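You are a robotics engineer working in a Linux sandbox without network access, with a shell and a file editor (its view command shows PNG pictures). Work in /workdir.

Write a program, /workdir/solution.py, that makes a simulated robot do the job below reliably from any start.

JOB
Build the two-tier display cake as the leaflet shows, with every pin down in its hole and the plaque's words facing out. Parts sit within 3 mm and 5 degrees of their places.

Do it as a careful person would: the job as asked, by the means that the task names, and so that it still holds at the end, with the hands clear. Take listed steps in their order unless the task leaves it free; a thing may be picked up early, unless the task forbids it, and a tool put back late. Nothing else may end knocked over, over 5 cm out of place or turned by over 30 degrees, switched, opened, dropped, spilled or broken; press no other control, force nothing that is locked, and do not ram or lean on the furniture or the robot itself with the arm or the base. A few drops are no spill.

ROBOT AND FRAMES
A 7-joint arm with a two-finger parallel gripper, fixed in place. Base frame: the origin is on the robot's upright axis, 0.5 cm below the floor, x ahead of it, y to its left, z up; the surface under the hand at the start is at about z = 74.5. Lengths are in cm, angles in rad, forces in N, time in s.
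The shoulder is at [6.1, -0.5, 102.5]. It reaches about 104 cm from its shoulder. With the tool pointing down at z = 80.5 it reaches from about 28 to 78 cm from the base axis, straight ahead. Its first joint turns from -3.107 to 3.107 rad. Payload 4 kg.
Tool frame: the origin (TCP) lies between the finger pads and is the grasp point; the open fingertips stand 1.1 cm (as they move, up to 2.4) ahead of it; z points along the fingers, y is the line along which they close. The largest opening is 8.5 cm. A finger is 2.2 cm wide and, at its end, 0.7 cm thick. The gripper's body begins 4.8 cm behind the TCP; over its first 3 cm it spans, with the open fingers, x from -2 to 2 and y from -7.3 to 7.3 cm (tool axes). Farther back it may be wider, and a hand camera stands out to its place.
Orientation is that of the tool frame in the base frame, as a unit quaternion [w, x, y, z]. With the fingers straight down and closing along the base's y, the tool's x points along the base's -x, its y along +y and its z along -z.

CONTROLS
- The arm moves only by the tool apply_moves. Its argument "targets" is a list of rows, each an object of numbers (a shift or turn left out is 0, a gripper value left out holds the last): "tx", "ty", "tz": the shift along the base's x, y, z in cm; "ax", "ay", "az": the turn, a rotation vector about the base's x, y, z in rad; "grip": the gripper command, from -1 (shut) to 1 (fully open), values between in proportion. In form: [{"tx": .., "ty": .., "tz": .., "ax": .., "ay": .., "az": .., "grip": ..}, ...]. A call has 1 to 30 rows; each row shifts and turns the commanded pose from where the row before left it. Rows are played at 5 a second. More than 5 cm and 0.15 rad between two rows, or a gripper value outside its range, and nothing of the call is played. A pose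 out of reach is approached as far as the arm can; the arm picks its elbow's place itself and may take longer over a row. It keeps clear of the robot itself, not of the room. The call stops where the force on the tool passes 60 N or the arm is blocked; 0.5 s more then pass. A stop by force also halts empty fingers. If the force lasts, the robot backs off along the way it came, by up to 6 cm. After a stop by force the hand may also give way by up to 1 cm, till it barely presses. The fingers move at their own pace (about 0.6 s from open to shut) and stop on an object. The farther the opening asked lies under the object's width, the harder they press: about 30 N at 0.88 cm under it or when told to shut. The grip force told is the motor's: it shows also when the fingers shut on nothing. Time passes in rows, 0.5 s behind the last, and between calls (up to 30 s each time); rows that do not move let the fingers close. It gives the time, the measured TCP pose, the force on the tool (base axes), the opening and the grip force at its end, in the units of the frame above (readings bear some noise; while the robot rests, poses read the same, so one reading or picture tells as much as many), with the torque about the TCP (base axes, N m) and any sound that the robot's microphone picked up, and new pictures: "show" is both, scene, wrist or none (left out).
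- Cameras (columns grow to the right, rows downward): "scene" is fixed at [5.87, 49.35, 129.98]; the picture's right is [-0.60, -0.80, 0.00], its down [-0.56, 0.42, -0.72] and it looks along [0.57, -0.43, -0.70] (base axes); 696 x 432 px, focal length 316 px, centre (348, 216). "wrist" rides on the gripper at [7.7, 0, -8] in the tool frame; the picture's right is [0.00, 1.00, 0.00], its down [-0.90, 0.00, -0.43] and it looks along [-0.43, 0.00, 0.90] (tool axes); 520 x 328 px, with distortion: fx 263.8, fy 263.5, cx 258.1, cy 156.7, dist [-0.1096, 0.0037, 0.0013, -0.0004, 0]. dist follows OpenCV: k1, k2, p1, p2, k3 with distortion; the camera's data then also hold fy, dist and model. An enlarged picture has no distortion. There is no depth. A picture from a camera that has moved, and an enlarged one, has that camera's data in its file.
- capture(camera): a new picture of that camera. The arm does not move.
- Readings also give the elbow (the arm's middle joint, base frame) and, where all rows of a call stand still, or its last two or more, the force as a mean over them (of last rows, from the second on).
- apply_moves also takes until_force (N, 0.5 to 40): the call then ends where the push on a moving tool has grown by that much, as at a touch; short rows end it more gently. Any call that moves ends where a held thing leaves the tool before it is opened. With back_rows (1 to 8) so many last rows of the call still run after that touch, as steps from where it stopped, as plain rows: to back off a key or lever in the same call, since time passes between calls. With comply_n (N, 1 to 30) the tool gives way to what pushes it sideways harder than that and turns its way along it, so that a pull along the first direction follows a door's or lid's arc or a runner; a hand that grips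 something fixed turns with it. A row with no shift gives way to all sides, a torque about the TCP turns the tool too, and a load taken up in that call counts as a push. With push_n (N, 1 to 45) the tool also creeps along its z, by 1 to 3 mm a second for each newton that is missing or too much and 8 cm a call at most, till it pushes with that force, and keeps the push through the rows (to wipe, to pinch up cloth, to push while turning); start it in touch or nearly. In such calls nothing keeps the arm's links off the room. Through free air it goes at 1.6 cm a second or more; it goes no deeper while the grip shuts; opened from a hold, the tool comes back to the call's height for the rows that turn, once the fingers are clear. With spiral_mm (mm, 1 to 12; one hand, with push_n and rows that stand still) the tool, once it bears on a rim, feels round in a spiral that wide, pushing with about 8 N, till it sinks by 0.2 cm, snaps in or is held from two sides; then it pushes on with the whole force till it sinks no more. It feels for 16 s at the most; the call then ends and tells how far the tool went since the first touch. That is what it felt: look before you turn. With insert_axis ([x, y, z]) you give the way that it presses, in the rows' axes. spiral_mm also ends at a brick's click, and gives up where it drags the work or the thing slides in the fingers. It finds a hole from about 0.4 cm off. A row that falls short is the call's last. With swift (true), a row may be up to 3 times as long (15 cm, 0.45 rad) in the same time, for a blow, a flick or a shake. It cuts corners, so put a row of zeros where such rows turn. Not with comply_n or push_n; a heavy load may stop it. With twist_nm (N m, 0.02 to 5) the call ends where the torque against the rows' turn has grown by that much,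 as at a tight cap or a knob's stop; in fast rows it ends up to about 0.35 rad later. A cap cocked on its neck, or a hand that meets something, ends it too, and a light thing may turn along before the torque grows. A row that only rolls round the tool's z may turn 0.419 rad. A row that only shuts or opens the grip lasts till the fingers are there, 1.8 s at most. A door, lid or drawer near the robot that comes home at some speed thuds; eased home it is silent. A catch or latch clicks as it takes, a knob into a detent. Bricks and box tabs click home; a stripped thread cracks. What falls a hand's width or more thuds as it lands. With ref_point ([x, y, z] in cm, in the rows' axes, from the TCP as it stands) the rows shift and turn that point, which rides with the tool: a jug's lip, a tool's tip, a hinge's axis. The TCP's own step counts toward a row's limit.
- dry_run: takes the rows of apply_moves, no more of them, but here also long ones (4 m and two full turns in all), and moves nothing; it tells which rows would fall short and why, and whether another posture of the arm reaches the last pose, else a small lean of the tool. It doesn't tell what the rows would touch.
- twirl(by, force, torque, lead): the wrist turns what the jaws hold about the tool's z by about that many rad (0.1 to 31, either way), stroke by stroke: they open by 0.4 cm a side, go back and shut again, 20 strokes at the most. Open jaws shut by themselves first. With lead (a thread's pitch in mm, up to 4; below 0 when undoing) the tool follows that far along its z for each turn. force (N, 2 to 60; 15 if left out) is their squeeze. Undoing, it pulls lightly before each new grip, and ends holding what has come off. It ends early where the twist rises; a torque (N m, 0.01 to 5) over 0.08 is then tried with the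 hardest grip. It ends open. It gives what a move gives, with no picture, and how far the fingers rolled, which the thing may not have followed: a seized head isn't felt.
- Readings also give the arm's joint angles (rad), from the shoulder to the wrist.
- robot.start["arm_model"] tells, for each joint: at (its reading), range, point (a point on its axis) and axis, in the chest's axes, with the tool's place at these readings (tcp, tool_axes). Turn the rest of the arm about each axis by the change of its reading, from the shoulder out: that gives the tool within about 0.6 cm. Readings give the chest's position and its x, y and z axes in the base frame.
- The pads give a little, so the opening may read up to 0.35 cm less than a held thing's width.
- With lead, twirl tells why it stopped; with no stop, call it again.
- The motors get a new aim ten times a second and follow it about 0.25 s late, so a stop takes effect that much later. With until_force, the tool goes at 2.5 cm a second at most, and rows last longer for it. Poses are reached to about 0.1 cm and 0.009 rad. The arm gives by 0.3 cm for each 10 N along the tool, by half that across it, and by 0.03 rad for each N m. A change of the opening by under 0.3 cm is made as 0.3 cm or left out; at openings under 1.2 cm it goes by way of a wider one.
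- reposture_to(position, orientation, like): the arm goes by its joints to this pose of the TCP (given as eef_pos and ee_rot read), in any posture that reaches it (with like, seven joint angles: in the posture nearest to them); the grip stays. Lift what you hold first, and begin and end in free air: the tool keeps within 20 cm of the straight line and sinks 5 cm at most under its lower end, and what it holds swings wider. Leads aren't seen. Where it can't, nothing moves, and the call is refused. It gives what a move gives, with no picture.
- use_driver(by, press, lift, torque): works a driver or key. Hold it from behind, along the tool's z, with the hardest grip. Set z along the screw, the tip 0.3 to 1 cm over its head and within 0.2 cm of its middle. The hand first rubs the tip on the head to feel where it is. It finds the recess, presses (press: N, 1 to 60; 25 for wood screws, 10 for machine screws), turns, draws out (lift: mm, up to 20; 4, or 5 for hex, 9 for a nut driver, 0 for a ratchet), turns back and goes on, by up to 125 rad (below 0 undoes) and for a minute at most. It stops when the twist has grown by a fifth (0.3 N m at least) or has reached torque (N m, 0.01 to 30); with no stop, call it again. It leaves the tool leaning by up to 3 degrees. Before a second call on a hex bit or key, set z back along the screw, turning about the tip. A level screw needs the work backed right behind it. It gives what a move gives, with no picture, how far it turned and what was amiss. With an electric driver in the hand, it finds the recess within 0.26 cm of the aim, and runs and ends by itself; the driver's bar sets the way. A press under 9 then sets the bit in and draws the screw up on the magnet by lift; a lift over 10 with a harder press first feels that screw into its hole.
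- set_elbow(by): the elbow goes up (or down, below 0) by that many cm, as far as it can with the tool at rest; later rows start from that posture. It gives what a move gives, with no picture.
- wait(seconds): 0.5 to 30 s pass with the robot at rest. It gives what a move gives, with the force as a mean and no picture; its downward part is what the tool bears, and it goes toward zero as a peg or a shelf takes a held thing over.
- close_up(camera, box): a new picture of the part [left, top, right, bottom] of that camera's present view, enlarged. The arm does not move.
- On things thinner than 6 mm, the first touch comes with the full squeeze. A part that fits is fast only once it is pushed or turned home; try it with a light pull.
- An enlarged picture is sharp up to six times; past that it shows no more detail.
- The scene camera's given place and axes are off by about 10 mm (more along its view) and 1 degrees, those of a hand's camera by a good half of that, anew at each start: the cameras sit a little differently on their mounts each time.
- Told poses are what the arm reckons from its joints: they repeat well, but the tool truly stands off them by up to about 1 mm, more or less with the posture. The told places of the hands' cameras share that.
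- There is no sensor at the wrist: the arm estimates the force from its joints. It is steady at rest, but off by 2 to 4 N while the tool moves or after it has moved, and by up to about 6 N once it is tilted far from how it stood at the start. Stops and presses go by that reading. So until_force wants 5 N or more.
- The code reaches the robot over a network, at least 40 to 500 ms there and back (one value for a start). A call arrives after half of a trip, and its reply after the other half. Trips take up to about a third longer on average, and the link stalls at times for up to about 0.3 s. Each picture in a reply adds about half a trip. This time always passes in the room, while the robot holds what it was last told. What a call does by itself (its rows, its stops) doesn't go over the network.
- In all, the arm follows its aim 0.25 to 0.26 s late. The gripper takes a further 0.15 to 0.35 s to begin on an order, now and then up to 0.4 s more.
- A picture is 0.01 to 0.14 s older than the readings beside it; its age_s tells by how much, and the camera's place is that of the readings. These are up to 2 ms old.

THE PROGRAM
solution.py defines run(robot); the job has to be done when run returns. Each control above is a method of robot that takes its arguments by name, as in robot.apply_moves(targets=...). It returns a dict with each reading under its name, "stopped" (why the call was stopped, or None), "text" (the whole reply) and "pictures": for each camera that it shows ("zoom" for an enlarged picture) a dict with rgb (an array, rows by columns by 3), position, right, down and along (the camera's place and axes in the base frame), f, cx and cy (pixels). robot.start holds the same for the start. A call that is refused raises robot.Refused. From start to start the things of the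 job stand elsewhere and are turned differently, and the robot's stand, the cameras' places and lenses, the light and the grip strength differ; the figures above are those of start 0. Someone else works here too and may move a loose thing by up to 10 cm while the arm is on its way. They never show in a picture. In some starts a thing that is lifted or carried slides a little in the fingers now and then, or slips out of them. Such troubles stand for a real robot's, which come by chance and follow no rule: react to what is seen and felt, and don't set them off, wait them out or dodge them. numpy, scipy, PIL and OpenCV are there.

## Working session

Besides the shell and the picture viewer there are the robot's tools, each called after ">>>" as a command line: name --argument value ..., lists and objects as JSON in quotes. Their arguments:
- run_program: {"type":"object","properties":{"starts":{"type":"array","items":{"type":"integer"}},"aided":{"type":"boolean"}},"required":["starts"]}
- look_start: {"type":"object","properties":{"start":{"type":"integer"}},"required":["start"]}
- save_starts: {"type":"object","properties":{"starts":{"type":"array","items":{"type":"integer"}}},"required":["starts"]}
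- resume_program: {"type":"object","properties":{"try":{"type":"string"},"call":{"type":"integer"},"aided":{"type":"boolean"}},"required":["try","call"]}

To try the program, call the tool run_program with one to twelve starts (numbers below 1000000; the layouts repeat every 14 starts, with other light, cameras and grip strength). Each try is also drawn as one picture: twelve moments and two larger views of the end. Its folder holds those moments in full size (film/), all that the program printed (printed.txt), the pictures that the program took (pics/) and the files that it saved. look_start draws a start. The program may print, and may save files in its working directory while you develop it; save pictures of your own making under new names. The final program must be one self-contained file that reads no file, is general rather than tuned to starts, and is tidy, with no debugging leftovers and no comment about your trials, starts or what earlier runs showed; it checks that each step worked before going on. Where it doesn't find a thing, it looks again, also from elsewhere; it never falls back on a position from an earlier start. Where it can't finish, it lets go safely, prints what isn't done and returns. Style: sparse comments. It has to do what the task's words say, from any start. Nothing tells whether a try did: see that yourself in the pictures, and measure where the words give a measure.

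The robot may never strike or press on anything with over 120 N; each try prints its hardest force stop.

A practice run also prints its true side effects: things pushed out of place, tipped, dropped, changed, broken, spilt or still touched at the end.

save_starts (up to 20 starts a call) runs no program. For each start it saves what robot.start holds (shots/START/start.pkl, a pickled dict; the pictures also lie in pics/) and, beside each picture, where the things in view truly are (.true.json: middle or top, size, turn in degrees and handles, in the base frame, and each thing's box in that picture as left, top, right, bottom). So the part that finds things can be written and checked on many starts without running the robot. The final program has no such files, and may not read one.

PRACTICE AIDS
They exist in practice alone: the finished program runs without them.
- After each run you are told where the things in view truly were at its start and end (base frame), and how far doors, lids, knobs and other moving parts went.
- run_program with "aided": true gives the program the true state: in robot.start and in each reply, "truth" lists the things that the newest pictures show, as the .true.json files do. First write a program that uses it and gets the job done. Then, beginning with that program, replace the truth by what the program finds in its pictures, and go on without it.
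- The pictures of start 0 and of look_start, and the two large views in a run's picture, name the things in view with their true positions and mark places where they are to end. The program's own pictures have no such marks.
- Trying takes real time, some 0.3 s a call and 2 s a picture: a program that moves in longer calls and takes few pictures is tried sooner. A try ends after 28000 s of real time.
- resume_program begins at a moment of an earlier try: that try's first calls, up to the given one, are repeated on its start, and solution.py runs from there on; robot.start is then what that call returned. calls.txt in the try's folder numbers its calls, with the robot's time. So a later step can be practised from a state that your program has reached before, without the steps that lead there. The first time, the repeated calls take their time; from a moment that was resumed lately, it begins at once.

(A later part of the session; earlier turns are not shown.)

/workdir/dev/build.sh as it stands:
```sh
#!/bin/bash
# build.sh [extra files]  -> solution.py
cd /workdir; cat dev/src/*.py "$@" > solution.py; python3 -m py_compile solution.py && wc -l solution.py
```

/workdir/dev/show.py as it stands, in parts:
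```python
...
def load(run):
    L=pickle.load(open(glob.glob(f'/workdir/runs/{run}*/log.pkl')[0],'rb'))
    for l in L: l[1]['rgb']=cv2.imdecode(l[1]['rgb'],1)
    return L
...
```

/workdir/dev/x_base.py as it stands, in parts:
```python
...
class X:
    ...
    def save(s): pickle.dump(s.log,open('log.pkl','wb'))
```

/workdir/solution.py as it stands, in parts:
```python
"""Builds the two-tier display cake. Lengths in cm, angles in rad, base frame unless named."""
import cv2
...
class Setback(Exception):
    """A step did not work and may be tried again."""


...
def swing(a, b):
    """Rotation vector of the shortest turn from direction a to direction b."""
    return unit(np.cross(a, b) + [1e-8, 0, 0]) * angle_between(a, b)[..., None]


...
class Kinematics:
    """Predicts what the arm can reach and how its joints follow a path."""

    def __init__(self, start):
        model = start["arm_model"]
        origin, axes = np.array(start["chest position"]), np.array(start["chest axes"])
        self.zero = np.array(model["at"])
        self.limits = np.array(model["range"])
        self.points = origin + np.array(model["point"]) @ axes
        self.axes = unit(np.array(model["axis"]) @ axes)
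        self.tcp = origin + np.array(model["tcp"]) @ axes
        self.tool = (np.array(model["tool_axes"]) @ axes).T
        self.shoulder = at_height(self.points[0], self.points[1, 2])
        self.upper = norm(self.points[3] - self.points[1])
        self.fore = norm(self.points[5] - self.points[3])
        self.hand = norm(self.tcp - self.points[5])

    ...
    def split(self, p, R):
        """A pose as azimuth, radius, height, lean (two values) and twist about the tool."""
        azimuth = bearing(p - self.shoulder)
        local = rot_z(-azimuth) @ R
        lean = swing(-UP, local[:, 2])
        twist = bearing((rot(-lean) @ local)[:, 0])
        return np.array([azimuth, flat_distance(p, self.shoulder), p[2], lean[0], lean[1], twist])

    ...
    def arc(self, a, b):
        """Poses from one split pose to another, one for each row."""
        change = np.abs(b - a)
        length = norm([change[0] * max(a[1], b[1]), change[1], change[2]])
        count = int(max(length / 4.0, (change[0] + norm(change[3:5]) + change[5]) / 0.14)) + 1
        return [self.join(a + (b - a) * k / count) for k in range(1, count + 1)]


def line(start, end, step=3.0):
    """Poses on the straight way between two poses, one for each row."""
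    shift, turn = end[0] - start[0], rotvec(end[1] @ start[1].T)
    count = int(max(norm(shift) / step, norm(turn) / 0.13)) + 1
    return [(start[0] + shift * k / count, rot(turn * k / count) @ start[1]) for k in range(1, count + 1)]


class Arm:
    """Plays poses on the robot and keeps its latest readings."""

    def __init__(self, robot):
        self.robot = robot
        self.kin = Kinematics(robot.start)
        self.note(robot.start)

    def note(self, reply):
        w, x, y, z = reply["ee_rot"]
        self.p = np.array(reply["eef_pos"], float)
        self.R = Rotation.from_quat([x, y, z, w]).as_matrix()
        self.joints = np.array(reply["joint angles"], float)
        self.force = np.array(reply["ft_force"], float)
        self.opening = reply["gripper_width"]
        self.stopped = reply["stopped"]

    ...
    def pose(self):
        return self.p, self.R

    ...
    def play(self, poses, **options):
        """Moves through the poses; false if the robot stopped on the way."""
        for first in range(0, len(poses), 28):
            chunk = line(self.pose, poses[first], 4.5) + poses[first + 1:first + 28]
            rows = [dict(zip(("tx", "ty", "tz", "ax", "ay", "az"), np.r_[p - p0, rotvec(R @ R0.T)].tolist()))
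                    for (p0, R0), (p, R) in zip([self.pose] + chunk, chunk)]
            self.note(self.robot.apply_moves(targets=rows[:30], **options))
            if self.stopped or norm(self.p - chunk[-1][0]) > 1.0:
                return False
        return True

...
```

View /workdir/dev/a.png

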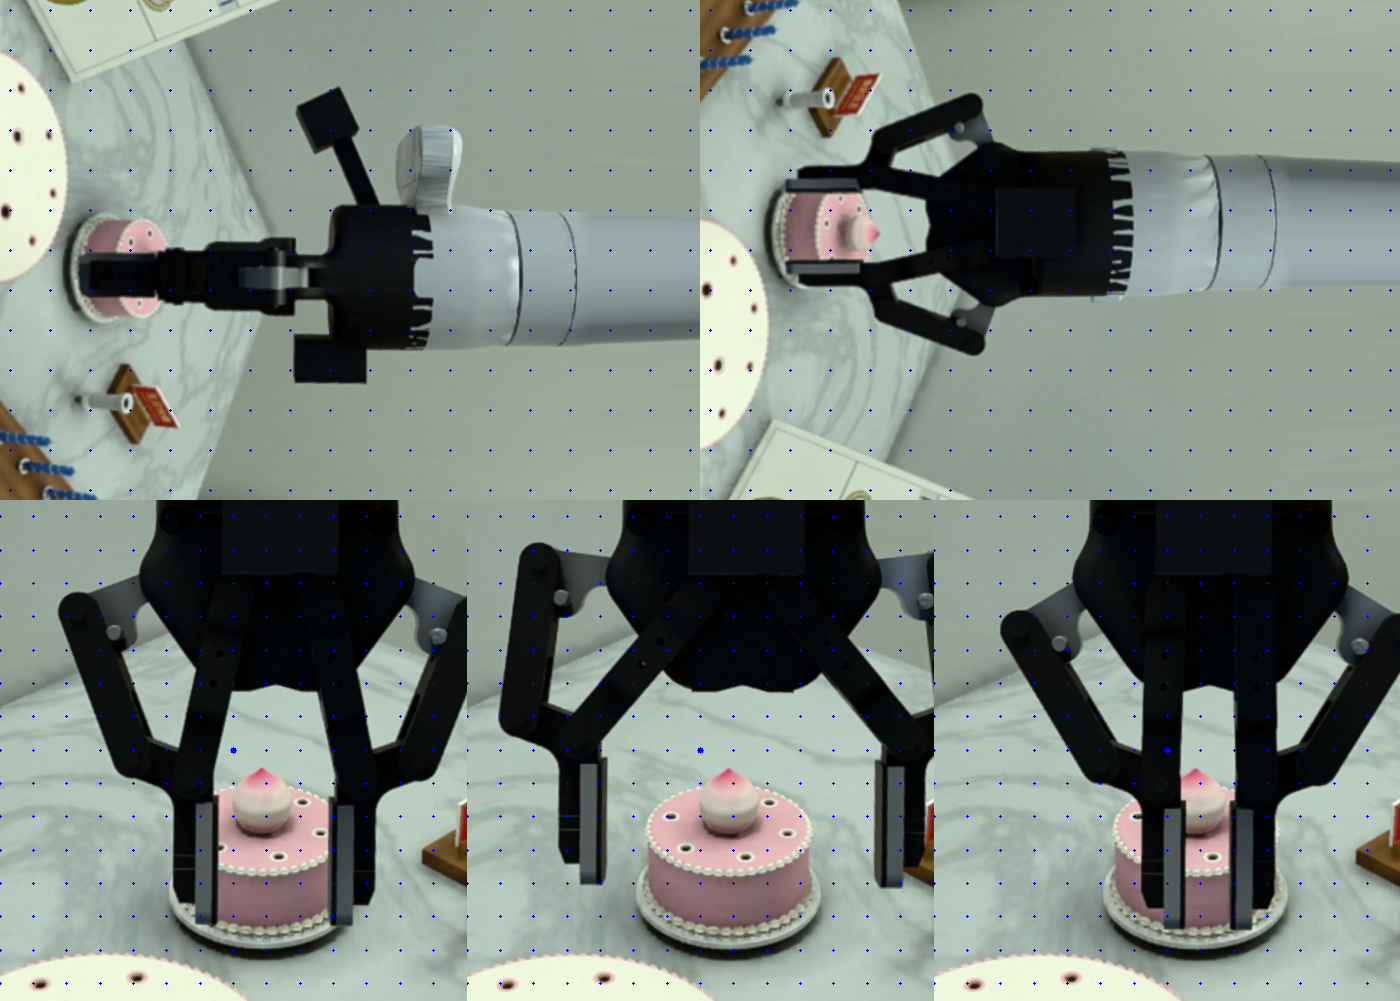

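```bash
cd /workdir
cat > dev/src/20_arm.py <<'E'
# ---------------------------------------------------------------- arm

TOOL_DOWN = np.diag([1.0, -1.0, -1.0])
FULL_OPENING = 8.5


class Kinematics:
    """Predicts what the arm can reach and how its joints follow a path."""

    def __init__(self, start):
        model = start["arm_model"]
        origin, axes = np.array(start["chest position"]), np.array(start["chest axes"])
        self.zero = np.array(model["at"])
        self.limits = np.array(model["range"])
        self.points = origin + np.array(model["point"]) @ axes
        self.axes = unit(np.array(model["axis"]) @ axes)
        self.tcp = origin + np.array(model["tcp"]) @ axes
        self.tool = (np.array(model["tool_axes"]) @ axes).T
        self.shoulder = at_height(self.points[0], self.points[1, 2])
        self.upper = norm(self.points[3] - self.points[1])
        self.fore = norm(self.points[5] - self.points[3])
        self.hand = norm(self.tcp - self.points[5])

    def forward(self, joints):
        turn, shift, points, axes = np.eye(3), np.zeros(3), [], []
        for point, axis, step in zip(self.points, self.axes, rot(self.axes * (joints - self.zero)[:, None])):
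            points.append(turn @ point + shift)
            axes.append(turn @ axis)
            shift = shift + turn @ (point - step @ point)
            turn = turn @ step
        return Pose(turn @ self.tcp + shift, turn @ self.tool), np.array(points), np.array(axes)

    def follow(self, joints, path):
        """Joint angles at the end of a path, or None if a joint runs out or the elbow sinks."""
        for aim in path:
            for _ in range(3):
                tool, points, axes = self.forward(joints)
                J = np.vstack([np.cross(axes, tool.p - points).T / 100, axes.T])
                error = np.r_[(aim.p - tool.p) / 100, rotvec(aim.R @ tool.R.T)]
                joints = joints + J.T @ np.linalg.solve(J @ J.T + 1e-5 * np.eye(6), error)
            slack = np.minimum(joints - self.limits[:, 0], self.limits[:, 1] - joints).min()
            if slack < 0.02 or norm(error) > 0.004 or joints[5] < 0.1 or points[3, 2] < self.shoulder[2] - 8:
                return None
        return joints

    def posture(self, pose):
        """The elbow-up arm at poses: shoulder to wrist, shoulder to elbow, and the wrist's three angles."""
        span = pose.p - self.hand * pose.z - self.shoulder
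        length = norm(span, axis=-1, keepdims=True)
        along = span / length
        cos = np.clip((self.upper ** 2 + length ** 2 - self.fore ** 2) / (2 * self.upper * length), -1, 1)
        elbow = self.upper * (along * cos + unit(UP - along * along[..., 2:]) * np.sqrt(1 - cos ** 2))
        hinge = unit(np.cross(span - elbow, pose.z))
        outward = np.cross(pose.z, hinge)
        return (span, elbow, angle_between(hinge, np.cross(UP, along)), angle_between(span - elbow, pose.z),
                np.arctan2(dot(pose.y, outward), dot(pose.x, outward)))

    def slack(self, pose):
        """How far poses lie inside the working range; below 0 they are outside."""
        span, elbow, forearm_roll, bend, hand_roll = self.posture(pose)
        length = norm(span, axis=-1)
        return np.min([(self.upper + self.fore - 1.0 - length) / 15, (length - 27) / 15,
                       (dot(elbow, heading(bearing(span))) - 4) / 15, bend - 0.3, self.limits[5, 1] - 0.1 - bend,
                       2.3 - forearm_roll, 2.75 - abs(hand_roll), 2.2 - abs(bearing(span))], axis=0)

    def split(self, pose):
        """A pose as azimuth, radius, height, lean (two values) and twist about the tool."""
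        azimuth = bearing(pose.p - self.shoulder)
        local = rot_z(-azimuth) @ pose.R
        lean = swing(-UP, local[:, 2])
        roll = self.posture(pose)[4]
        twist = roll + wrap(bearing((rot(-lean) @ local)[:, 0]) - roll)
        return np.array([azimuth, flat_distance(pose.p, self.shoulder), pose.p[2], lean[0], lean[1], twist])

    def join(self, values):
        azimuth, radius, z, lean_x, lean_y, twist = np.asarray(values, float).T
        return Pose(at_height(self.shoulder + radius[..., None] * heading(azimuth), z),
                    rot_z(azimuth) @ rot(np.stack([lean_x, lean_y, 0 * z], -1)) @ rot_z(twist) @ TOOL_DOWN)

    def arc(self, a, b, fineness=1):
        """Poses from one split pose to another, one for each row."""
        change = np.abs(b - a)
        length = norm([change[0] * max(a[1], b[1]), change[1], change[2]])
        count = int(fineness * max(length / 4.0, (change[0] + norm(change[3:5]) + change[5]) / 0.14)) + 1
        return self.join(np.linspace(a, b, count + 1)[1:])

    def tidy_joints(self, pose):
        """Joint angles for a pose with the elbow up and no joint wound up."""
        joints = np.array([0, 0.5, 0, 1.4, 0, 1.2, 0])
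        goal = self.split(pose)
        joints[0] = wrap(goal[0] - self.split(self.forward(joints)[0])[0]) / self.axes[0, 2]
        reached = self.follow(joints, self.arc(self.split(self.forward(joints)[0]), goal))
        return joints if reached is None else reached


def line(start, end, step=3.0):
    """Poses on the straight way between two poses, one for each row."""
    shift, turn = end.p - start.p, rotvec(end.R @ start.R.T)
    count = int(max(norm(shift) / step, norm(turn) / 0.145)) + 1
    share = np.arange(1, count + 1)[:, None] / count
    return Pose(start.p + share * shift, rot(share * turn) @ start.R)


class Arm:
    """Plays poses on the robot and keeps its latest readings."""

    def __init__(self, robot):
        self.robot = robot
        self.note(robot.start)

    def note(self, reply):
        self.pose = Pose(reply["eef_pos"], Rotation.from_quat(np.roll(reply["ee_rot"], -1)).as_matrix())
        self.joints = np.array(reply["joint angles"], float)
        self.opening = reply["gripper_width"]
        self.stopped = reply.get("stopped")

    def play(self, path, **options):
        """Moves through the poses; false if the robot stopped on the way."""
        path = list(path)
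        for first in range(0, len(path), 28):
            poses = list(line(self.pose, path[first], 4.8)) + path[first + 1:first + 28]
            rows = [dict(zip(("tx", "ty", "tz", "ax", "ay", "az"), np.r_[b.p - a.p, rotvec(b.R @ a.R.T)].tolist()))
                    for a, b in zip([self.pose] + poses, poses)]
            self.note(self.robot.apply_moves(targets=rows[:30], **options))
            if self.stopped or norm(self.pose.p - poses[-1].p) > 1.0:
                return False
        return True

    def slide(self, goal, step=2.0, **options):
        return self.play(line(self.pose, goal, step), **options)

    def set_opening(self, width):
        grip = float(np.clip(2 * width / FULL_OPENING - 1, -1, 1))
        self.note(self.robot.apply_moves(targets=[{"grip": grip}] * 3))

    def reposture(self, pose, joints):
        orientation = np.roll(Rotation.from_matrix(pose.R).as_quat(), 1)
        self.note(self.robot.reposture_to(position=pose.p.tolist(), orientation=orientation.tolist(),
                                          like=joints.tolist()))

    def raise_elbow(self):
        self.note(self.robot.set_elbow(by=20))


E
cat > dev/src/10_base.py <<'E'
"""Builds the two-tier display cake. Lengths in cm, angles in rad, base frame unless named."""
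from dataclasses import dataclass
from functools import cached_property, lru_cache
from itertools import combinations, islice, product

import cv2
import numpy as np
from scipy.optimize import least_squares
from scipy.spatial.transform import Rotation

AHEAD, LEFT, UP = np.eye(3)
rad = np.radians
norm = np.linalg.norm
outer = np.multiply.outer


class Setback(Exception):
    """A step did not work and may be tried again."""


# ---------------------------------------------------------------- geometry

def unit(v):
    return v / np.maximum(norm(v, axis=-1, keepdims=True), 1e-12)


def dot(a, b):
    return np.sum(a * b, -1)


def rot(vector):
    return Rotation.from_rotvec(vector).as_matrix()


def rotvec(matrix):
    return Rotation.from_matrix(matrix).as_rotvec()


def rot_z(angle):
    return rot(outer(angle, UP))


def heading(angle):
    return np.stack([np.cos(angle), np.sin(angle), np.zeros_like(angle)], -1)


def bearing(v):
    return np.arctan2(v[..., 1], v[..., 0])


def circle(count):
    return np.arange(count) * 2 * np.pi / count


def wrap(angle):
    return (angle + np.pi) % (2 * np.pi) - np.pi


def angle_between(a, b):
    return np.arccos(np.clip(dot(unit(a), unit(b)), -1, 1))


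def swing(a, b):
    """Rotation vector of the shortest turn from direction a to direction b."""
    return unit(np.cross(a, b) + 1e-9 * AHEAD) * angle_between(a, b)[..., None]


def at_height(point, z):
    return point * [1, 1, 0] + outer(z, UP)


def flat_distance(a, b):
    return norm((a - b)[..., :2], axis=-1)


def ramp(value, zero, one):
    return np.clip((value - zero) / (one - zero), 0, 1)


def every(*choices):
    """All combinations of the choices, as one flat array for each."""
    return [grid.ravel() for grid in np.meshgrid(*choices, indexing="ij")]


class Pose:
    """One rigid pose, or an array of them."""

    def __init__(self, p=np.zeros(3), R=np.eye(3)):
        count = np.broadcast_shapes(np.shape(p)[:-1], np.shape(R)[:-2])
        self.p, self.R = p + np.zeros(count + (3,)), R + np.zeros(count + (3, 3))
        self.x, self.y, self.z = self.R[..., 0], self.R[..., 1], self.R[..., 2]

    def __getitem__(self, index):
        return Pose(self.p[index], self.R[index])

    def __matmul__(self, other):
        return Pose(self.p + dot(self.R, other.p[..., None, :]), self.R @ other.R)

    def inverse(self):
        back = np.swapaxes(self.R, -1, -2)
        return Pose(-dot(back, self.p[..., None, :]), back)

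    def shifted(self, shift):
        return Pose(self.p + shift, self.R)

    def carry(self, points):
        return self.p[..., None, :] + points @ np.swapaxes(self.R, -1, -2)


E
cat > dev/src/30_view.py <<'E'
# ---------------------------------------------------------------- pictures

# Hue in degrees (from, to), saturation (from, to) and brightness against the table's (from, to).
COLOURS = {
    "red": (-28, 16, 0.62, 2, 0.1, 9),
    "green": (60, 135, 0.24, 2, 0.15, 9),
    "orange": (15, 42, 0.45, 2, 0.25, 9),
    "gold": (34, 60, 0.42, 2, 0.6, 9),
    "blue": (190, 250, 0.4, 2, 0.1, 9),
    "pink": (-50, 28, 0.1, 0.42, 0.85, 9),
    "wood": (2, 42, 0.3, 2, 0.1, 1.05),
}


def finger_tip(opening):
    return 2.4 - 1.3 * (max(opening - 0.9, 0) / 7.6) ** 2.4


def hand_boxes(opening):
    """The hand as boxes (x, y and z ranges) in the tool frame: fingers, linkage, body."""
    half, tip = opening / 2, finger_tip(opening)
    fingers = [(-1.1, 1.1, half, half + 0.7, tip - 0.6, tip), (-1.1, 1.1, half, half + 1.35, tip - 4.2, tip - 0.6)]
    linkage = [(-1.4, 1.4, half, half + 3.1, tip - 6.0, tip - 4.1), (-1.8, 1.8, 0, half / 2 + 5.2, -9.0, -4.4)]
    body = [(-3.8, 3.8, -3.8, 3.8, -35, -10), (-5.3, -3, -1.7, 1.7, -12, -8.3),
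            (5.5, 9.4, -2.1, 2.1, -11.5, -8.4), (3, 7.6, -4.5, 4.5, -16.6, -13.4)]
    mirror = np.array([1, 1, -1, -1, 1, 1])
    return np.r_[fingers, fingers * mirror], np.r_[linkage, linkage * mirror], np.array(body)


def box_points(box, spacing=99.0):
    """Points on the faces of a box."""
    ranges = np.reshape(box, (3, 2))
    points = np.stack(every(*[np.linspace(a, b, int(abs(b - a) / spacing) + 2) for a, b in ranges]), -1)
    return points[(points[..., None] == ranges).any((1, 2))]


class Mount:
    """How a camera truly sits against its told place, in its own axes."""

    def __init__(self):
        self.set(np.zeros(6))

    def set(self, values):
        self.shift, self.turn = values[:3], rot(values[3:])


def grey_of(picture):
    """The colour in which a picture shows the grey table."""
    pixels = picture["rgb"][::3, ::3].reshape(-1, 3).astype(float)
    high, low = pixels.max(1), pixels.min(1)
    plain = (low > 0.72 * high) & (high > 0.75 * np.median(high)) & (high < 245)
    return np.median(pixels[plain] if plain.sum() > 100 else pixels, 0) + 1


class View:
    """A picture with its camera model; colours are scaled so that the table is about 1."""

    def __init__(self, picture, mount, cast=None, tool=None, opening=FULL_OPENING):
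        self.picture, self.mount, self.tool, self.opening = picture, mount, tool, opening
        self.told = Pose(picture["position"], np.array([picture["right"], picture["down"], picture["along"]]).T)
        self.focal = np.array([picture["f"], picture.get("fy") or picture["f"]])
        self.middle = np.array([picture["cx"], picture["cy"]]) - 0.5
        self.dist = np.array(picture["dist"], float) if "dist" in picture else np.zeros(5)
        self.size = np.array(picture["rgb"].shape[1::-1])
        grey = grey_of(picture)
        grey = grey if cast is None else cast * grey.mean() / cast.mean()
        self.rgb = cv2.GaussianBlur((picture["rgb"] / grey).astype(np.float32), (0, 0), 0.7)
        self.layers = {"light": self.rgb.mean(2)}

    @property
    def origin(self):
        return self.told.p + self.told.R @ self.mount.shift

    @property
    def axes(self):
        return self.told.R @ self.mount.turn

    def distort(self, xy):
        if not self.dist.any():
            return xy
        k1, k2, p1, p2, k3 = self.dist
        x, y = xy[..., 0], xy[..., 1]
        r2 = np.minimum(x * x + y * y, 2.6)
        scale = 1 + r2 * (k1 + r2 * (k2 + r2 * k3))
        return np.stack([x * scale + 2 * p1 * x * y + p2 * (r2 + 2 * x * x),
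                         y * scale + 2 * p2 * x * y + p1 * (r2 + 2 * y * y)], -1)

    def project(self, points):
        local = (points - self.origin) @ self.axes
        return self.distort(np.clip(local[..., :2] / np.maximum(local[..., 2:], 1e-3), -5, 5)) * self.focal + self.middle

    def ray(self, pixels):
        xy = seen = (pixels - self.middle) / self.focal
        for _ in range(15):
            xy = xy + seen - self.distort(xy)
        return unit(np.concatenate([xy, np.ones_like(xy[..., :1])], -1) @ self.axes.T)

    def on_level(self, pixels, z):
        ray = self.ray(pixels)
        return self.origin + ray * ((z - self.origin[2]) / np.minimum(ray[..., 2], -1e-3))[..., None]

    def scale(self, point):
        """Pixels to the cm at a point."""
        return self.focal[0] / max((point - self.origin) @ self.axes[:, 2], 4.0)

    def sample(self, image, pixels):
        """An image's values at pixels; 0 outside of it."""
        flat = pixels.reshape(-1, 2).astype(np.float32)
        where = np.pad(flat, ((0, 512 - len(flat) % 512), (0, 0))).reshape(-1, 512, 2)
        values = cv2.remap(image, where, None, cv2.INTER_LINEAR).reshape((-1,) + image.shape[2:])
        return values[:len(flat)].reshape(pixels.shape[:-1] + image.shape[2:])

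    def layer(self, colour):
        """How well each pixel matches a named colour, from 0 to 1."""
        if colour not in self.layers:
            hue, saturation, value = cv2.split(cv2.cvtColor(self.rgb, cv2.COLOR_RGB2HSV))
            if colour == "white":
                match = ramp(saturation, 0.45, 0.3) * ramp(value, 0.2, 0.35)
            else:
                h0, h1, s0, s1, v0, v1 = COLOURS[colour]
                off = abs((hue - (h0 + h1) / 2 + 180) % 360 - 180) - (h1 - h0) / 2
                match = (ramp(off, 2, -2) * ramp(np.minimum(saturation - s0, s1 - saturation), -0.04, 0.04)
                         * ramp(np.minimum(value - v0, v1 - value), -0.05, 0.05))
            self.layers[colour] = match.astype(np.float32)
        return self.layers[colour]

    def blot(self, image, points):
        cv2.fillConvexPoly(image, cv2.convexHull(self.project(points).round().astype(np.int32)), 0)

    @cached_property
    def free(self):
        """1 where the hand does not hide the scene."""
        image = np.ones(self.rgb.shape[:2], np.float32)
        if self.tool is not None:
            fingers, linkage, _ = hand_boxes(self.opening - 0.2)
            for box in np.r_[fingers, linkage] + [-0.15, 0.15, 0, 0, 0, 0.15]:
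                self.blot(image, self.tool.carry(box_points(box)))
        return image

    def sees(self, points):
        return self.sample(self.free, self.project(points)) > 0.99

    def holes(self, near):
        """Pixels of the small dark holes in bright surfaces at about the distance of a point."""
        scale = self.scale(near)
        green = self.rgb[..., 1]
        width = min(int(3.2 * scale), 200) | 1
        ground = cv2.medianBlur(np.clip(green * 100, 1, 255).astype(np.uint8), width) / 100
        shade = green / ground
        weight = ramp(shade, 0.92, 0.78)
        count, labels, stats, _ = cv2.connectedComponentsWithStats((weight > 0.1).astype(np.uint8))
        found = []
        for label in range(1, count):
            x, y, w, h, area = stats[label]
            box = np.s_[y:y + h, x:x + w]
            whole = min(x, y, self.size[0] - x - w, self.size[1] - y - h) > 1 and self.free[box].all()
            if whole and 0.08 < area / scale ** 2 < 3 and area > 0.55 * w * h and shade[box].min() < 0.6 \
                    and ground[box].mean() > 0.8:
                moments = cv2.moments(weight[box] * (labels[box] == label))
                found.append([x + moments["m10"] / moments["m00"], y + moments["m01"] / moments["m00"]])
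        return np.reshape(found, (-1, 2))


class Camera:
    """The camera on the hand."""

    def __init__(self, robot, arm):
        self.robot, self.arm, self.mount, self.casts = robot, arm, Mount(), {}
        self.first = View(robot.start["pictures"]["wrist"], self.mount)
        self.on_tool = arm.pose.inverse() @ self.first.told

    def view(self, reply, name):
        view = View(reply["pictures"][name], self.mount, self.casts.get(name), opening=self.arm.opening)
        tool = view.told @ self.on_tool.inverse()
        view.tool = self.arm.pose = Pose(tool.p, rot(rotvec(tool.R)))
        return view

    def wide(self):
        return self.view(self.robot.capture(camera="wrist"), "wrist")

    def close(self, point, radius):
        """An enlarged picture of what lies within a radius of a point."""
        like = self.first
        point = (like.told @ (self.arm.pose @ self.on_tool).inverse() @ Pose(point)).p
        half = like.size * np.clip(radius * like.scale(point) / like.size[1], 0.08, 0.45)
        middle = np.clip(like.project(point), half + 1, like.size - half - 1)
        return self.view(self.robot.close_up(camera="wrist", box=np.r_[middle - half, middle + half].tolist()), "zoom")

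    def learn_colours(self, views, point):
        self.casts = {"wrist": np.median([grey_of(view.picture) for view in views], 0),
                      "zoom": grey_of(self.close(point, 99).picture)}


E
python3 - <<'E'
import pickle,glob,numpy as np
for f in sorted(glob.glob('/workdir/dev/src/[123]0*.py')): exec(open(f).read())
for s in list(range(14))+[28,43]:
    st=pickle.load(open(f'/workdir/shots/{s}/start.pkl','rb'))
    class R: start=st
    a=Arm(R); c=Camera(R,a); k=Kinematics(st)
    P=k.join([0.3,50,95,0.3,-0.2,1.0]); 
    print(s,c.on_tool.p.round(2),rotvec(c.on_tool.R).round(3),k.split(a.pose).round(1),k.tidy_joints(P).round(2) if s<2 else '',np.round(k.posture(P)[2:],2) if s<2 else '',np.round(st['pictures']['scene']['position']))
E
```

```text
0 [ 7.73 -0.01 -8.12] [-0.347 -0.349  1.542] [ -0.3  47.2 103.    0.    0.   -2.9] [-0.17  0.48 -0.39  1.67 -0.19  0.87  1.25] [0.42 0.92 1.45] [  6.  49. 130.]
1 [ 7.55 -0.06 -7.76] [-0.348 -0.349  1.543] [ -1.6  45.5 106.7   0.   -0.   -1.6] [-0.17  0.48 -0.39  1.67 -0.19  0.87  1.25] [0.42 0.92 1.45] [ 22.  64. 145.]
2 [ 7.76 -0.04 -8.1 ] [-0.352 -0.349  1.543] [  0.5  40.8 112.1   0.    0.    2.6]   [  6.  64. 146.]
3 [ 7.73 -0.02 -8.16] [-0.348 -0.348  1.543] [  0.8  42.1 108.1  -0.   -0.    2.3]   [ 40.  64. 129.]
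4 [ 7.75 -0.03 -8.12] [-0.35  -0.35   1.541] [  0.3  45.3 102.7   0.    0.    2.9]   [ 23.  65. 145.]
5 [ 7.76 -0.02 -8.09] [-0.349 -0.348  1.543] [  0.9  38.6 108.3   0.    0.    2.2]   [ 40.  50. 145.]
6 [ 7.78 -0.05 -8.11] [-0.349 -0.35   1.541] [  0.5  44.3 102.8   0.    0.    2.7]   [ 22.  65. 144.]
7 [ 7.73 -0.04 -8.12] [-0.348 -0.35   1.542] [  0.   39.5 109.8  -0.   -0.    3.1]   [ 40.  64. 144.]
8 [ 7.49  0.   -7.54] [-0.35  -0.35   1.544] [  0.6  49.4 103.8   0.    0.    2.5]   [ 40.  65. 145.]
9 [ 7.75 -0.07 -8.11] [-0.349 -0.348  1.542] [ -0.4  48.7 101.3   0.    0.   -2.8]   [  5.  64. 145.]
10 [ 7.75 -0.03 -8.1 ] [-0.348 -0.348  1.542] [  1.   44.6 103.3   0.    0.    2.2]   [  6. -64. 145.]
11 [ 7.77 -0.02 -8.1 ] [-0.349 -0.35   1.542] [  0.9  44.4 107.1   0.   -0.    2.2]   [  7.  50. 129.]
12 [ 7.75 -0.03 -8.15] [-0.348 -0.348  1.542] [  0.3  48.6 108.8  -0.   -0.    2.8]   [ 40.  64. 145.]
13 [ 7.76 -0.03 -8.09] [-0.349 -0.347  1.542] [ -0.4  40.3 108.2   0.    0.   -2.7]   [ 23.  65. 145.]
28 [ 7.73 -0.01 -8.11] [-0.348 -0.349  1.543] [  0.6  49.2 107.2  -0.   -0.    2.6]   [  5.  49. 145.]
43 [ 7.74 -0.03 -8.09] [-0.349 -0.35   1.542] [-1.000e-01  4.000e+01  1.045e+02  0.000e+00  0.000e+00 -3.100e+00]   [ 40.  49. 130.]
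```

```bash
cd /workdir; cat > dev/src/50_chart.py <<'E'
# ---------------------------------------------------------------- maps

class Chart:
    """A square grid seen from above."""
    STEP = 0.25

    def __init__(self, middle, half):
        self.count = int(2 * half / self.STEP) + 1
        self.corner = at_height(middle - half, 0)
        self.points = self.point(np.indices((self.count, self.count)).transpose(1, 2, 0))

    def point(self, cells):
        return self.corner + self.STEP * (cells @ np.eye(2, 3))

    def read(self, image, points):
        cells = np.clip(np.rint((points - self.corner)[..., :2] / self.STEP).astype(int), 0, self.count - 1)
        return image[cells[..., 0], cells[..., 1]]

    def window(self, middle, radius):
        low, high = (np.maximum((middle - self.corner + r) / self.STEP, 0).astype(int) for r in (-radius, radius))
        return np.s_[low[0]:high[0] + 2, low[1]:high[1] + 2]

    def evidence(self, views, colour, z, cake=None):
        """A colour layer on the level z, as a mean over the views that see each cell."""
        points = at_height(self.points, z)
        total, seen = np.zeros((2, self.count, self.count), np.float32)
        for view in views:
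            pixels = view.project(points)
            weight = view.sample(view.free, pixels)
            if cake is not None:
                share = np.maximum(cake[2] - points[..., 2:], 0) / (view.origin[2] - points[..., 2:])
                weight *= (share[..., 0] == 0) | (flat_distance(points + share * (view.origin - points), cake) > 9.4)
            total += weight * view.sample(view.layer(colour), pixels)
            seen += weight
        return np.where(seen > 0.5, total / np.maximum(seen, 0.5), np.float32(colour == "light"))

    def ring(self, inner, outer_radius):
        reach = int(outer_radius / self.STEP)
        radius = self.STEP * np.hypot(*np.mgrid[-reach:reach + 1, -reach:reach + 1])
        return ((radius >= inner) & (radius <= outer_radius)).astype(np.uint8)

    def ring_mean(self, image, inner, outer_radius):
        ring = self.ring(inner, outer_radius)
        return cv2.filter2D(image, -1, ring / ring.sum())

    def peaks(self, score, least, apart, most=12):
        """The best places of a score, as (score, point)."""
        score, found = score.copy(), []
        while score.max() > least and len(found) < most:
            found.append((score.max(), self.points.reshape(-1, 3)[score.argmax()]))
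            window = self.window(found[-1][1], apart)
            score[window] *= flat_distance(self.points[window], found[-1][1]) > apart
        return found


@lru_cache(maxsize=None)
def hand_points(opening, coarse):
    spacings = (1.5, 3.0, 3.8) if coarse else (0.6, 1.5, 2.0)
    fingers, linkage, body = (np.vstack([box_points(box, spacing) for box in boxes])
                              for boxes, spacing in zip(hand_boxes(opening), spacings))
    wrist = (abs(body[:, :2]).max(1) == 3.8)
    body[wrist, :2] = 3.9 * unit(body[wrist, :2])
    return fingers, np.r_[linkage, body]


class Relief:
    """The height of everything in the way, widened by three margins."""

    def __init__(self, chart, heights):
        self.chart = chart
        self.tight, self.near, self.far = (cv2.dilate(heights.astype(np.float32), chart.ring(0, margin))
                                           for margin in (0.25, 0.8, 2.5))

    def gap(self, heights, points):
        return (points[..., 2] - self.chart.read(heights, points)).min(-1)

    def crowding(self, tool, opening):
        """0 where the hand has ample room, more where it is close to things, infinite where it hits them."""
        fingers, rest = (tool.carry(points) for points in hand_points(round(opening, 1), False))
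        hits = (self.gap(self.tight, fingers) < 0.13) | (self.gap(self.near, rest) < 0.6)
        close = ramp(self.gap(self.near, fingers), 0.1, -0.3) + ramp(self.gap(self.far, rest), 2.0, -1.0)
        return np.where(hits, np.inf, close)

    def roomy(self, tool, opening, load=np.empty((0, 3)), margin=2.0):
        points = np.vstack(hand_points(round(opening, 1), True) + (load,))
        return self.gap(self.far if margin > 1 else self.near, tool.carry(points)) > margin

    def in_sight(self, point, eyes):
        line_of_sight = point + unit(eyes - point)[..., None, :] * np.arange(3.5, 20)[:, None]
        return self.gap(self.near, line_of_sight) > 0.5


E
cat > dev/src/60_move.py <<'E'
# ---------------------------------------------------------------- moving and looking

class Mover:
    """Takes the hand through free air."""

    def __init__(self, arm, camera, kinematics):
        self.arm, self.camera, self.kin = arm, camera, kinematics

    def route(self, goal, relief, load):
        """A low path to the goal within the working range and clear of all things, or None."""
        kin = self.kin
        ends = kin.split(self.arm.pose), kin.split(goal)
        least = min(kin.slack(self.arm.pose), kin.slack(goal), 0) - 0.04

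        def free(a, b, margin):
            poses = kin.arc(a, b, 2)
            return kin.slack(poses).min() > least and relief.roomy(poses, self.arm.opening, load, margin).all()

        def ways_up(end, height):
            for upright, inward in product((1, 0.6, 0), (0, 4, -5, 10, -12, 20)):
                via = np.r_[end[0], end[1] - inward, max(end[2], height), upright * end[3:5], end[5]]
                if free(via, via, 2.0) and (free(end, via, 0.3) or upright == 1 and inward == 0):
                    yield via

        if free(*ends, 2.0):
            return list(kin.arc(*ends))
        for height in min(ends[0][2], ends[1][2]) + np.arange(3, 45, 3):
            for first, second in product(*(islice(ways_up(end, height), 0, 12, 3) for end in ends)):
                if free(first, second, 2.0):
                    return [*kin.arc(ends[0], first), *kin.arc(first, second), *kin.arc(second, ends[1])]
        return None

    def travel(self, goal, relief, load=np.empty((0, 3))):
        arm, kin = self.arm, self.kin
        path = self.route(goal, relief, load)
        if path is None:
            raise Setback("no free way for the hand")
        if kin.follow(arm.joints, path) is None or (abs(arm.joints[2]) > 0.9 and not len(load)):
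            arm.raise_elbow()
        if kin.follow(arm.joints, path) is None:
            self.untwist(goal, relief, load)
            path = self.route(goal, relief, load)
        if not (path and arm.play(path)):
            raise Setback(f"the arm stopped on its way ({arm.stopped})")

    def untwist(self, goal, relief, load=np.empty((0, 3))):
        """Goes by the joints, high above everything, to a tidy posture on the goal's side."""
        kin = self.kin
        here, there = (kin.join([azimuth, 54, relief.far.min() + 36, 0, 0, twist])
                       for azimuth, *_, twist in (kin.split(self.arm.pose), kin.split(goal)))
        self.arm.play(self.route(here, relief, load) or line(self.arm.pose, here))
        if self.arm.pose.p[2] < here.p[2] - 6:
            raise Setback("the arm cannot get clear of the table")
        self.arm.reposture(there, kin.tidy_joints(there))

    def viewpoint(self, point, relief, distance, wanted=None, unlike=()):
        """A tool pose that shows a point, from a wanted side or from another side than earlier views."""
        kin, on_tool = self.kin, self.camera.on_tool
        lean, side, twist, pan = every(rad([0, 14, 28, 42]), circle(8), rad(np.arange(-150, 151, 25)), [-0.3, 0, 0.3])
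        turn = rot_z(bearing(point - kin.shoulder)) @ rot(lean[:, None] * heading(side)) @ rot_z(twist) @ TOOL_DOWN
        toward = -dot(turn, (unit(outer(pan, AHEAD) + [0, -0.08, 1]) @ on_tool.R.T)[:, None])
        tools = Pose(point + distance * toward - turn @ on_tool.p, turn)
        slack = kin.slack(tools)
        cost = (0.4 * lean + 0.25 * norm(rotvec(turn @ self.arm.pose.R.T), axis=-1) + 0.3 * ramp(slack, 0.4, 0)
                + 0.3 * abs(pan) + 2.0 * ~relief.in_sight(point, point + toward))
        if wanted is None:
            cost += 2 * np.maximum(angle_between(toward, UP) - rad(32), 0)
        else:
            cost += 4 * angle_between(toward, wanted)
        for view in unlike:
            cost += 5 * np.maximum(rad(42) - angle_between(toward, view.origin - point), 0)
        for extra in (0, 5, 10, 18):
            backed = tools.shifted(extra * toward)
            best = [k for k in np.argsort(cost + 99 * (kin.slack(backed) < 0.08))[:150] if cost[k] < cost.min() + 1 + extra / 3]
            good = (kin.slack(backed[best]) >= 0.08) & relief.roomy(backed[best], self.arm.opening)
            if good.any():
                return backed[best[good.argmax()]]
        raise Setback("no place to look from")

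    def face(self, point, relief, distance, **options):
        self.travel(self.viewpoint(point, relief, distance, **options), relief)


E
cat > dev/t_board.py <<'E'
import pickle,glob,json,time
for f in sorted(glob.glob('/workdir/dev/src/*.py')): exec(open(f).read())
def find_board(views, chart, table):
    gold = chart.evidence(views, "gold", table + 0.4)
    cream = ramp(chart.evidence(views, "light", table + 7.8), 0.9, 1.15) * (1 - chart.evidence(views, "gold", table + 7.8))
    return chart.peaks((chart.ring_mean(gold, 10.2, 11.9) - chart.ring_mean(gold, 12.1, 13.8)) * chart.ring_mean(cream, 0, 8), 0.03, 25, 2)
for s in list(range(18))+[28,29,43,57]:
    st=pickle.load(open(f'/workdir/shots/{s}/start.pkl','rb'))
    T=json.load(open(f'/workdir/shots/{s}/pics/000_scene.true.json')); T=T if isinstance(T,list) else list(T.values())[0]
    c=[t['centre'] for t in T if t['name'].startswith('large')]
    t=time.time(); r=find_board([View(st['pictures']['scene'],Mount())],Chart(np.array([30.,0,0]),70),74.5)
    print(s,c,[(round(float(a),2),b[:2].round(1).tolist()) for a,b in r],round(time.time()-t,2))
E
python3 dev/t_board.py
```

```text
Traceback (most recent call last):
  File "/workdir/dev/t_board.py", line 10, in <module>
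    c=[t['centre'] for t in T if t['name'].startswith('large')]
                            ^
TypeError: 'float' object is not iterable
```

```bash
cd /workdir; sed -i "s/T=T if isinstance(T,list) else list(T.values())\[0\]/T=[v for v in T.values() if isinstance(v,list)][0]/" dev/t_board.py; head -c 300 shots/0/pics/000_scene.true.json; python3 dev/t_board.py
```

```text
{"time_s": 0.0, "things": [{"name": "large display cake", "centre": [52.3, 22.5, 78.4], "size": [24.0, 24.0, 7.8], "yaw": -81.0, "tilt": 0, "foot_top_z": [74.5, 82.3], "box": [266, 179, 367, 267]}, {"name": "wax strawberry", "centre": [48.2, 36.3, 75.8], "size": [2.6, 2.6, 4.5], "yaw": 117.0, "tilt"0 [[52.3, 22.5, 78.4]] [(0.59, [52.8, 23.2]), (0.05, [81.8, 37.5])] 0.14
1 [[45.1, -36.4, 77.0]] [(0.63, [45.0, -32.5]), (0.16, [32.8, -70.0])] 0.13
2 [[63.3, 2.9, 78.5]] [(0.52, [64.2, -0.8]), (0.09, [100.0, -4.5])] 0.13
3 [[63.3, 17.7, 77.1]] [(0.56, [63.0, 17.2]), (0.03, [91.0, 24.0])] 0.14
4 [[45.5, 45.9, 77.7]] [(0.54, [45.5, 45.5])] 0.13
5 [[40.8, 43.6, 77.8]] [(0.63, [39.5, 42.0]), (0.05, [-33.0, 64.5])] 0.13
6 [[45.7, 52.4, 76.9]] [(0.5, [44.8, 52.5]), (0.03, [68.2, 69.8])] 0.12
7 [[47.2, 55.4, 77.1]] [(0.66, [47.2, 54.0]), (0.04, [65.2, 16.8])] 0.12
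8 [[47.6, 39.8, 77.9]] [(0.38, [48.2, 38.5])] 0.11
9 [[53.2, 15.9, 77.1]] [(0.6, [51.0, 15.0]), (0.06, [84.8, 26.0])] 0.11
10 [[64.1, 20.8, 77.4]] [(0.6, [64.5, 22.8]), (0.03, [100.0, 35.2])] 0.1
11 [[48.8, 34.9, 77.8]] [(0.48, [49.2, 35.2]), (0.05, [76.8, 46.8])] 0.11
12 [[42.6, 42.2, 77.6]] [(0.58, [43.2, 44.0])] 0.11
13 [[52.9, 21.7, 77.3]] [(0.59, [54.0, 22.2]), (0.04, [90.2, 53.0])] 0.11
14 [[52.3, 22.6, 78.6]] [(0.58, [53.0, 20.0]), (0.09, [78.2, 17.2])] 0.11
15 [[45.1, -36.4, 77.7]] [(0.51, [46.0, -35.5]), (0.03, [59.2, 40.0])] 0.11
16 [[63.3, 2.9, 78.6]] [(0.53, [65.0, 1.8]), (0.08, [100.0, 0.0])] 0.11
17 [[63.3, 17.7, 78.6]] [(0.47, [66.0, 19.2]), (0.07, [91.2, 11.0])] 0.11
28 [[52.3, 22.5, 77.6]] [(0.58, [53.2, 23.8]), (0.06, [78.2, 22.2])] 0.12
29 [[45.1, -36.4, 77.8]] [(0.58, [47.2, -38.0]), (0.05, [95.5, 37.2])] 0.11
43 [[45.1, -36.4, 78.7]] [(0.47, [45.2, -40.2]), (0.05, [67.8, -58.8])] 0.11
57 [[45.1, -36.4, 78.2]] [(0.6, [46.2, -37.2]), (0.04, [79.5, -38.0])] 0.11
```

```bash
cd /workdir; cat > dev/src/70_cake.py <<'E'
# ---------------------------------------------------------------- the large cake

CAKE_HEIGHT = 7.8
FRUIT_HOLES = 7.1 * heading(circle(9))
PILLAR_HOLES = 3.6 * heading(circle(3) + rad(60))
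TOP_HOLES = np.r_[FRUIT_HOLES, PILLAR_HOLES]


def find_board(views, chart, table):
    """The middle of the cake's top, by its gold board, or None."""
    gold = chart.evidence(views, "gold", table + 0.4)
    cream = (ramp(chart.evidence(views, "light", table + CAKE_HEIGHT), 0.85, 1.1)
             * (1 - chart.evidence(views, "gold", table + CAKE_HEIGHT)))
    rim = chart.ring_mean(gold, 10.2, 11.9) - chart.ring_mean(gold, 12.1, 13.8)
    found = chart.peaks(rim * ramp(chart.ring_mean(cream, 0, 8), 0.1, 0.4), 0.2, 25, 1)
    return at_height(found[0][1], table + CAKE_HEIGHT) if found else None


def pair_holes(view, pixels, places, reach):
    """Indices of the places that have a seen hole within reach, and the pixels of these holes."""
    if not len(pixels) or not len(places):
        return np.zeros(0, int), np.zeros((0, 2))
    off = norm(view.on_level(pixels, places[:, 2:]) - places[:, None], axis=-1)
    matched = np.flatnonzero(off.min(1) < reach)
    return matched, pixels[off.argmin(1)[matched]]


def calibrate(views, mount, top):
    """Fits the camera's mount and the bare cake's pose to its twelve holes; None if they disagree."""
    seen = [(view, view.holes(top)) for view in views]
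    pairs, yaw = [], None
    for view, pixels in seen:
        points = view.on_level(pixels, top[2])
        inside = flat_distance(points, top) < 9.8
        if inside.sum() == len(TOP_HOLES):
            middle = points[inside].mean(0)
            inner = sorted(points[inside] - middle, key=norm)[:3]
            if yaw is None:
                yaw = np.angle(np.exp(3j * bearing(np.array(inner))).sum()) / 3
            pairs.append((view, *pair_holes(view, pixels, Pose(middle, rot_z(yaw)).carry(TOP_HOLES), 1.3)))
    if len(pairs) < 4:
        return None

    def misses(values):
        mount.set(values[:6])
        places = Pose(values[6:9], rot_z(values[9])).carry(TOP_HOLES)
        return np.concatenate([(view.project(places[index]) - pixels).ravel() for view, index, pixels in pairs]
                              + [values[:3] / 2, values[3:6] / 0.04])

    fit = least_squares(misses, np.r_[np.zeros(6), top, yaw], loss="soft_l1")
    if np.percentile(abs(fit.fun), 92) > 1.5:
        return None
    places = Pose(fit.x[6:9], rot_z(fit.x[9])).carry(TOP_HOLES)
    pairs = [(view, *pair_holes(view, pixels, places, 0.6)) for view, pixels in seen]
    values = least_squares(misses, fit.x, loss="soft_l1", f_scale=0.5).x
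    mount.set(values[:6])
    return Pose(values[6:9], rot_z(values[9]))


E
cat > dev/x_dev.py <<'E'


import pickle, time, sys, traceback
LOG=[]
np.set_printoptions(precision=2,suppress=True,linewidth=200)
class Spy:
    def __init__(s,robot):
        s.r=robot; s.start=robot.start; s.Refused=robot.Refused; s.n=0; s.opening=robot.start['gripper_width']; s.truth=robot.start.get('truth'); s.t=0
        for k,p in robot.start['pictures'].items(): s.keep('start_'+k,p)
    def keep(s,tag,p):
        q=dict(p); q['rgb']=cv2.imencode('.png',p['rgb'])[1]; LOG.append((tag,q,s.n,None,s.opening,s.truth))
    def __getattr__(s,name):
        def f(**k):
            r=getattr(s.r,name)(**k); s.n+=1; s.opening=r.get('gripper_width',s.opening); s.t=r.get('t',s.t); s.last=r
            if r.get('stopped'): print('   STOP call',s.n,r['stopped'],r.get('eef_pos'),r.get('ft_force'))
            for p in (r.get('pictures') or {}).values():
                s.truth=r.get('truth'); s.keep('/'.join(x.name for x in traceback.extract_stack()[-4:-1]),p); p['index']=len(LOG)-1
            return r
        return f
def xsave(): pickle.dump(LOG,open('log.pkl','wb'))
E
cat > dev/x_run.py <<'E'
def run(robot):
    sys.stdout=open('out.txt','w'); robot=Spy(robot)
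    try: main(robot)
    except Exception: traceback.print_exc(file=sys.stdout)
    xsave(); sys.stdout.flush()
def main(robot):
    arm=Arm(robot); cam=Camera(robot,arm); kin=Kinematics(robot.start); mv=Mover(arm,cam,kin)
    chart=Chart(np.array([30.,0,0]),100); table=74.5
    top=find_board([View(robot.start['pictures']['scene'],Mount())],chart,table)
    relief=Relief(chart,np.full((chart.count,)*2,table+16))
    here=kin.split(arm.pose); az=bearing(top-kin.shoulder)
    arm.slide(arm.pose.shifted(UP*max(0,109-here[2])),4)
    P=kin.join([here[0],52,109,0,0,0]); arm.reposture(P,kin.tidy_joints(P)); print(arm.joints)
    t=time.time(); V=[]
    def sv(r,lean,offs):
        for o in offs:
            mv.travel(kin.join([az+rad(o),r,table+30,0,-rad(lean),0]),relief); V.append(cam.wide()); print(arm.joints)
    offs=np.array([-58,-30,-2,26,54])*1.0
    if here[0]>az: offs=offs[::-1]
    sv(50,24,offs); sv(59,46,offs[::-1])
    top=find_board(V,Chart(top,25),table); print(top,time.time()-t)
    W=[]
    def cal():
        for a in (0,90,180,270):
            mv.face(top,relief,28,wanted=UP+.55*heading(az+rad(a))); W.append(cam.wide()); print(arm.joints,kin.split(arm.pose))
    cal(); cam.learn_colours(W,top)
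    cake=calibrate(W+V,cam.mount,top); print(cake.p,np.degrees(bearing(cake.x)),time.time()-t)
    T={t['name']:t for l in LOG for t in l[5]}; print(T['large display cake'])
    np.save('cal.npy',np.r_[cam.mount.shift,rotvec(cam.mount.turn),cake.p,bearing(cake.x),cam.casts['wrist'],cam.casts['zoom'],cam.on_tool.p,rotvec(cam.on_tool.R)])
E
dev/build.sh dev/x_dev.py dev/x_run.py
```

```text
729 solution.py
```

>>> run_program --starts '[28]' --aided true

```text
start 28: the program ran to its end; ended at 59 s after 31 calls; force stops 0; side effects: none; picture: runs/012_start28/film.png
truly, at the start (base frame, cm): large display cake middle [52.3, 22.5, 77.6], turned -81.0 degrees; wax strawberry middle [48.2, 36.3, 75.0], turned 117.0 degrees; green melon ball middle [33.0, 44.6, 75.3], turned -68.0 degrees; orange melon ball middle [33.9, 56.9, 74.9], turned -174.0 degrees; wax strawberry middle [54.6, 56.0, 75.0], turned 171.0 degrees; green melon ball middle [67.1, 45.4, 75.3], turned -117.0 degrees; orange melon ball middle [60.1, 46.1, 74.7], turned 134.0 degrees; wax strawberry middle [36.9, 24.9, 75.1], turned 91.0 degrees; green melon ball middle [48.4, 39.4, 75.5], turned -111.0 degrees; orange melon ball middle [26.6, 41.1, 74.7], turned 93.0 degrees; cake pillar middle [54.4, -26.7, 76.8], turned -32.0 degrees; cake pillar middle [55.3, -7.2, 76.8], turned -52.0 degrees; cake pillar middle [37.6, 16.7, 76.8], turned -59.0 degrees; small display cake middle [66.4, 1.1, 78.6], turned -143.0 degrees; birthday candle middle [41.1, -17.7, 78.2], turned 98.0 degrees; birthday candle middle [43.2, 1.2, 78.2], turned 98.0 degrees
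truly, at the end (base frame, cm): large display cake middle [52.3, 22.5, 77.6], turned -81.0 degrees; wax strawberry middle [48.2, 36.3, 75.0], turned 117.0 degrees; green melon ball middle [33.0, 44.6, 75.3], turned -68.0 degrees; orange melon ball middle [33.9, 56.9, 74.9], turned -174.0 degrees; wax strawberry middle [54.6, 56.0, 75.0], turned 171.0 degrees; green melon ball middle [67.1, 45.4, 75.3], turned -117.0 degrees; orange melon ball middle [60.1, 46.1, 74.7], turned 134.0 degrees; wax strawberry middle [36.9, 24.9, 75.1], turned 91.0 degrees; green melon ball middle [48.4, 39.4, 75.5], turned -111.0 degrees; orange melon ball middle [26.6, 41.1, 74.7], turned 93.0 degrees; cake pillar middle [54.4, -26.7, 76.8], turned -32.0 degrees; cake pillar middle [55.3, -7.2, 76.8], turned -52.0 degrees; cake pillar middle [37.6, 16.7, 76.8], turned -59.0 degrees; small display cake middle [66.4, 1.1, 78.6], turned -143.0 degrees; birthday candle middle [41.1, -17.7, 78.2], turned 98.0 degrees; birthday candle middle [43.2, 1.2, 78.2], turned 98.0 degrees
```

```bash
cd /workdir; cat runs/012_start28/out.txt
```

```text
[ 0.57  0.51  0.03  1.04 -0.02  1.59  0.02]
[ 1.13  0.21 -0.34  1.72  0.12  0.81 -0.11]
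[ 0.79  0.2  -0.15  1.74  0.04  0.79 -0.04]
[ 0.47  0.19  0.05  1.74 -0.02  0.79  0.02]
[ 0.14  0.18  0.25  1.75 -0.09  0.79  0.08]
[-0.13  0.2   0.5   1.75 -0.17  0.8   0.15]
[-0.3   0.25  0.31  1.91 -0.45  0.22  0.42]
[ 0.11  0.25  0.21  1.91 -0.32  0.2   0.3 ]
[ 0.54  0.25  0.13  1.91 -0.19  0.18  0.18]
[ 0.94  0.25  0.03  1.9  -0.08  0.2   0.09]
[ 1.42  0.25  0.02  1.91 -0.03  0.18  0.03]
[51.75 22.25 82.3 ] 16.060429573059082
[ 0.38  0.81  0.12  0.82 -0.23  1.71  0.59] [ 0.42 56.15 99.69  0.17  0.18  0.47]
[ 0.64  0.41  0.08  1.52 -0.03  1.21  0.76] [ 0.59 46.34 99.25  0.   -0.    0.73]
[-0.42  0.24 -0.31  2.26 -1.02  0.78  2.25] [ 0.41 37.77 95.54  0.54 -0.49  0.92]
[-0.    0.33 -0.01  1.79 -0.57  0.93  0.33] [ 0.3  47.37 98.57  0.39 -0.29 -0.29]
Traceback (most recent call last):
  File "solution.py", line 703, in run
    try: main(robot)
         ~~~~^^^^^^^
  File "solution.py", line 727, in main
    cake=calibrate(W+V,cam.mount,top); print(cake.p,np.degrees(bearing(cake.x)),time.time()-t)
                                             ^^^^^^
AttributeError: 'NoneType' object has no attribute 'p'
```

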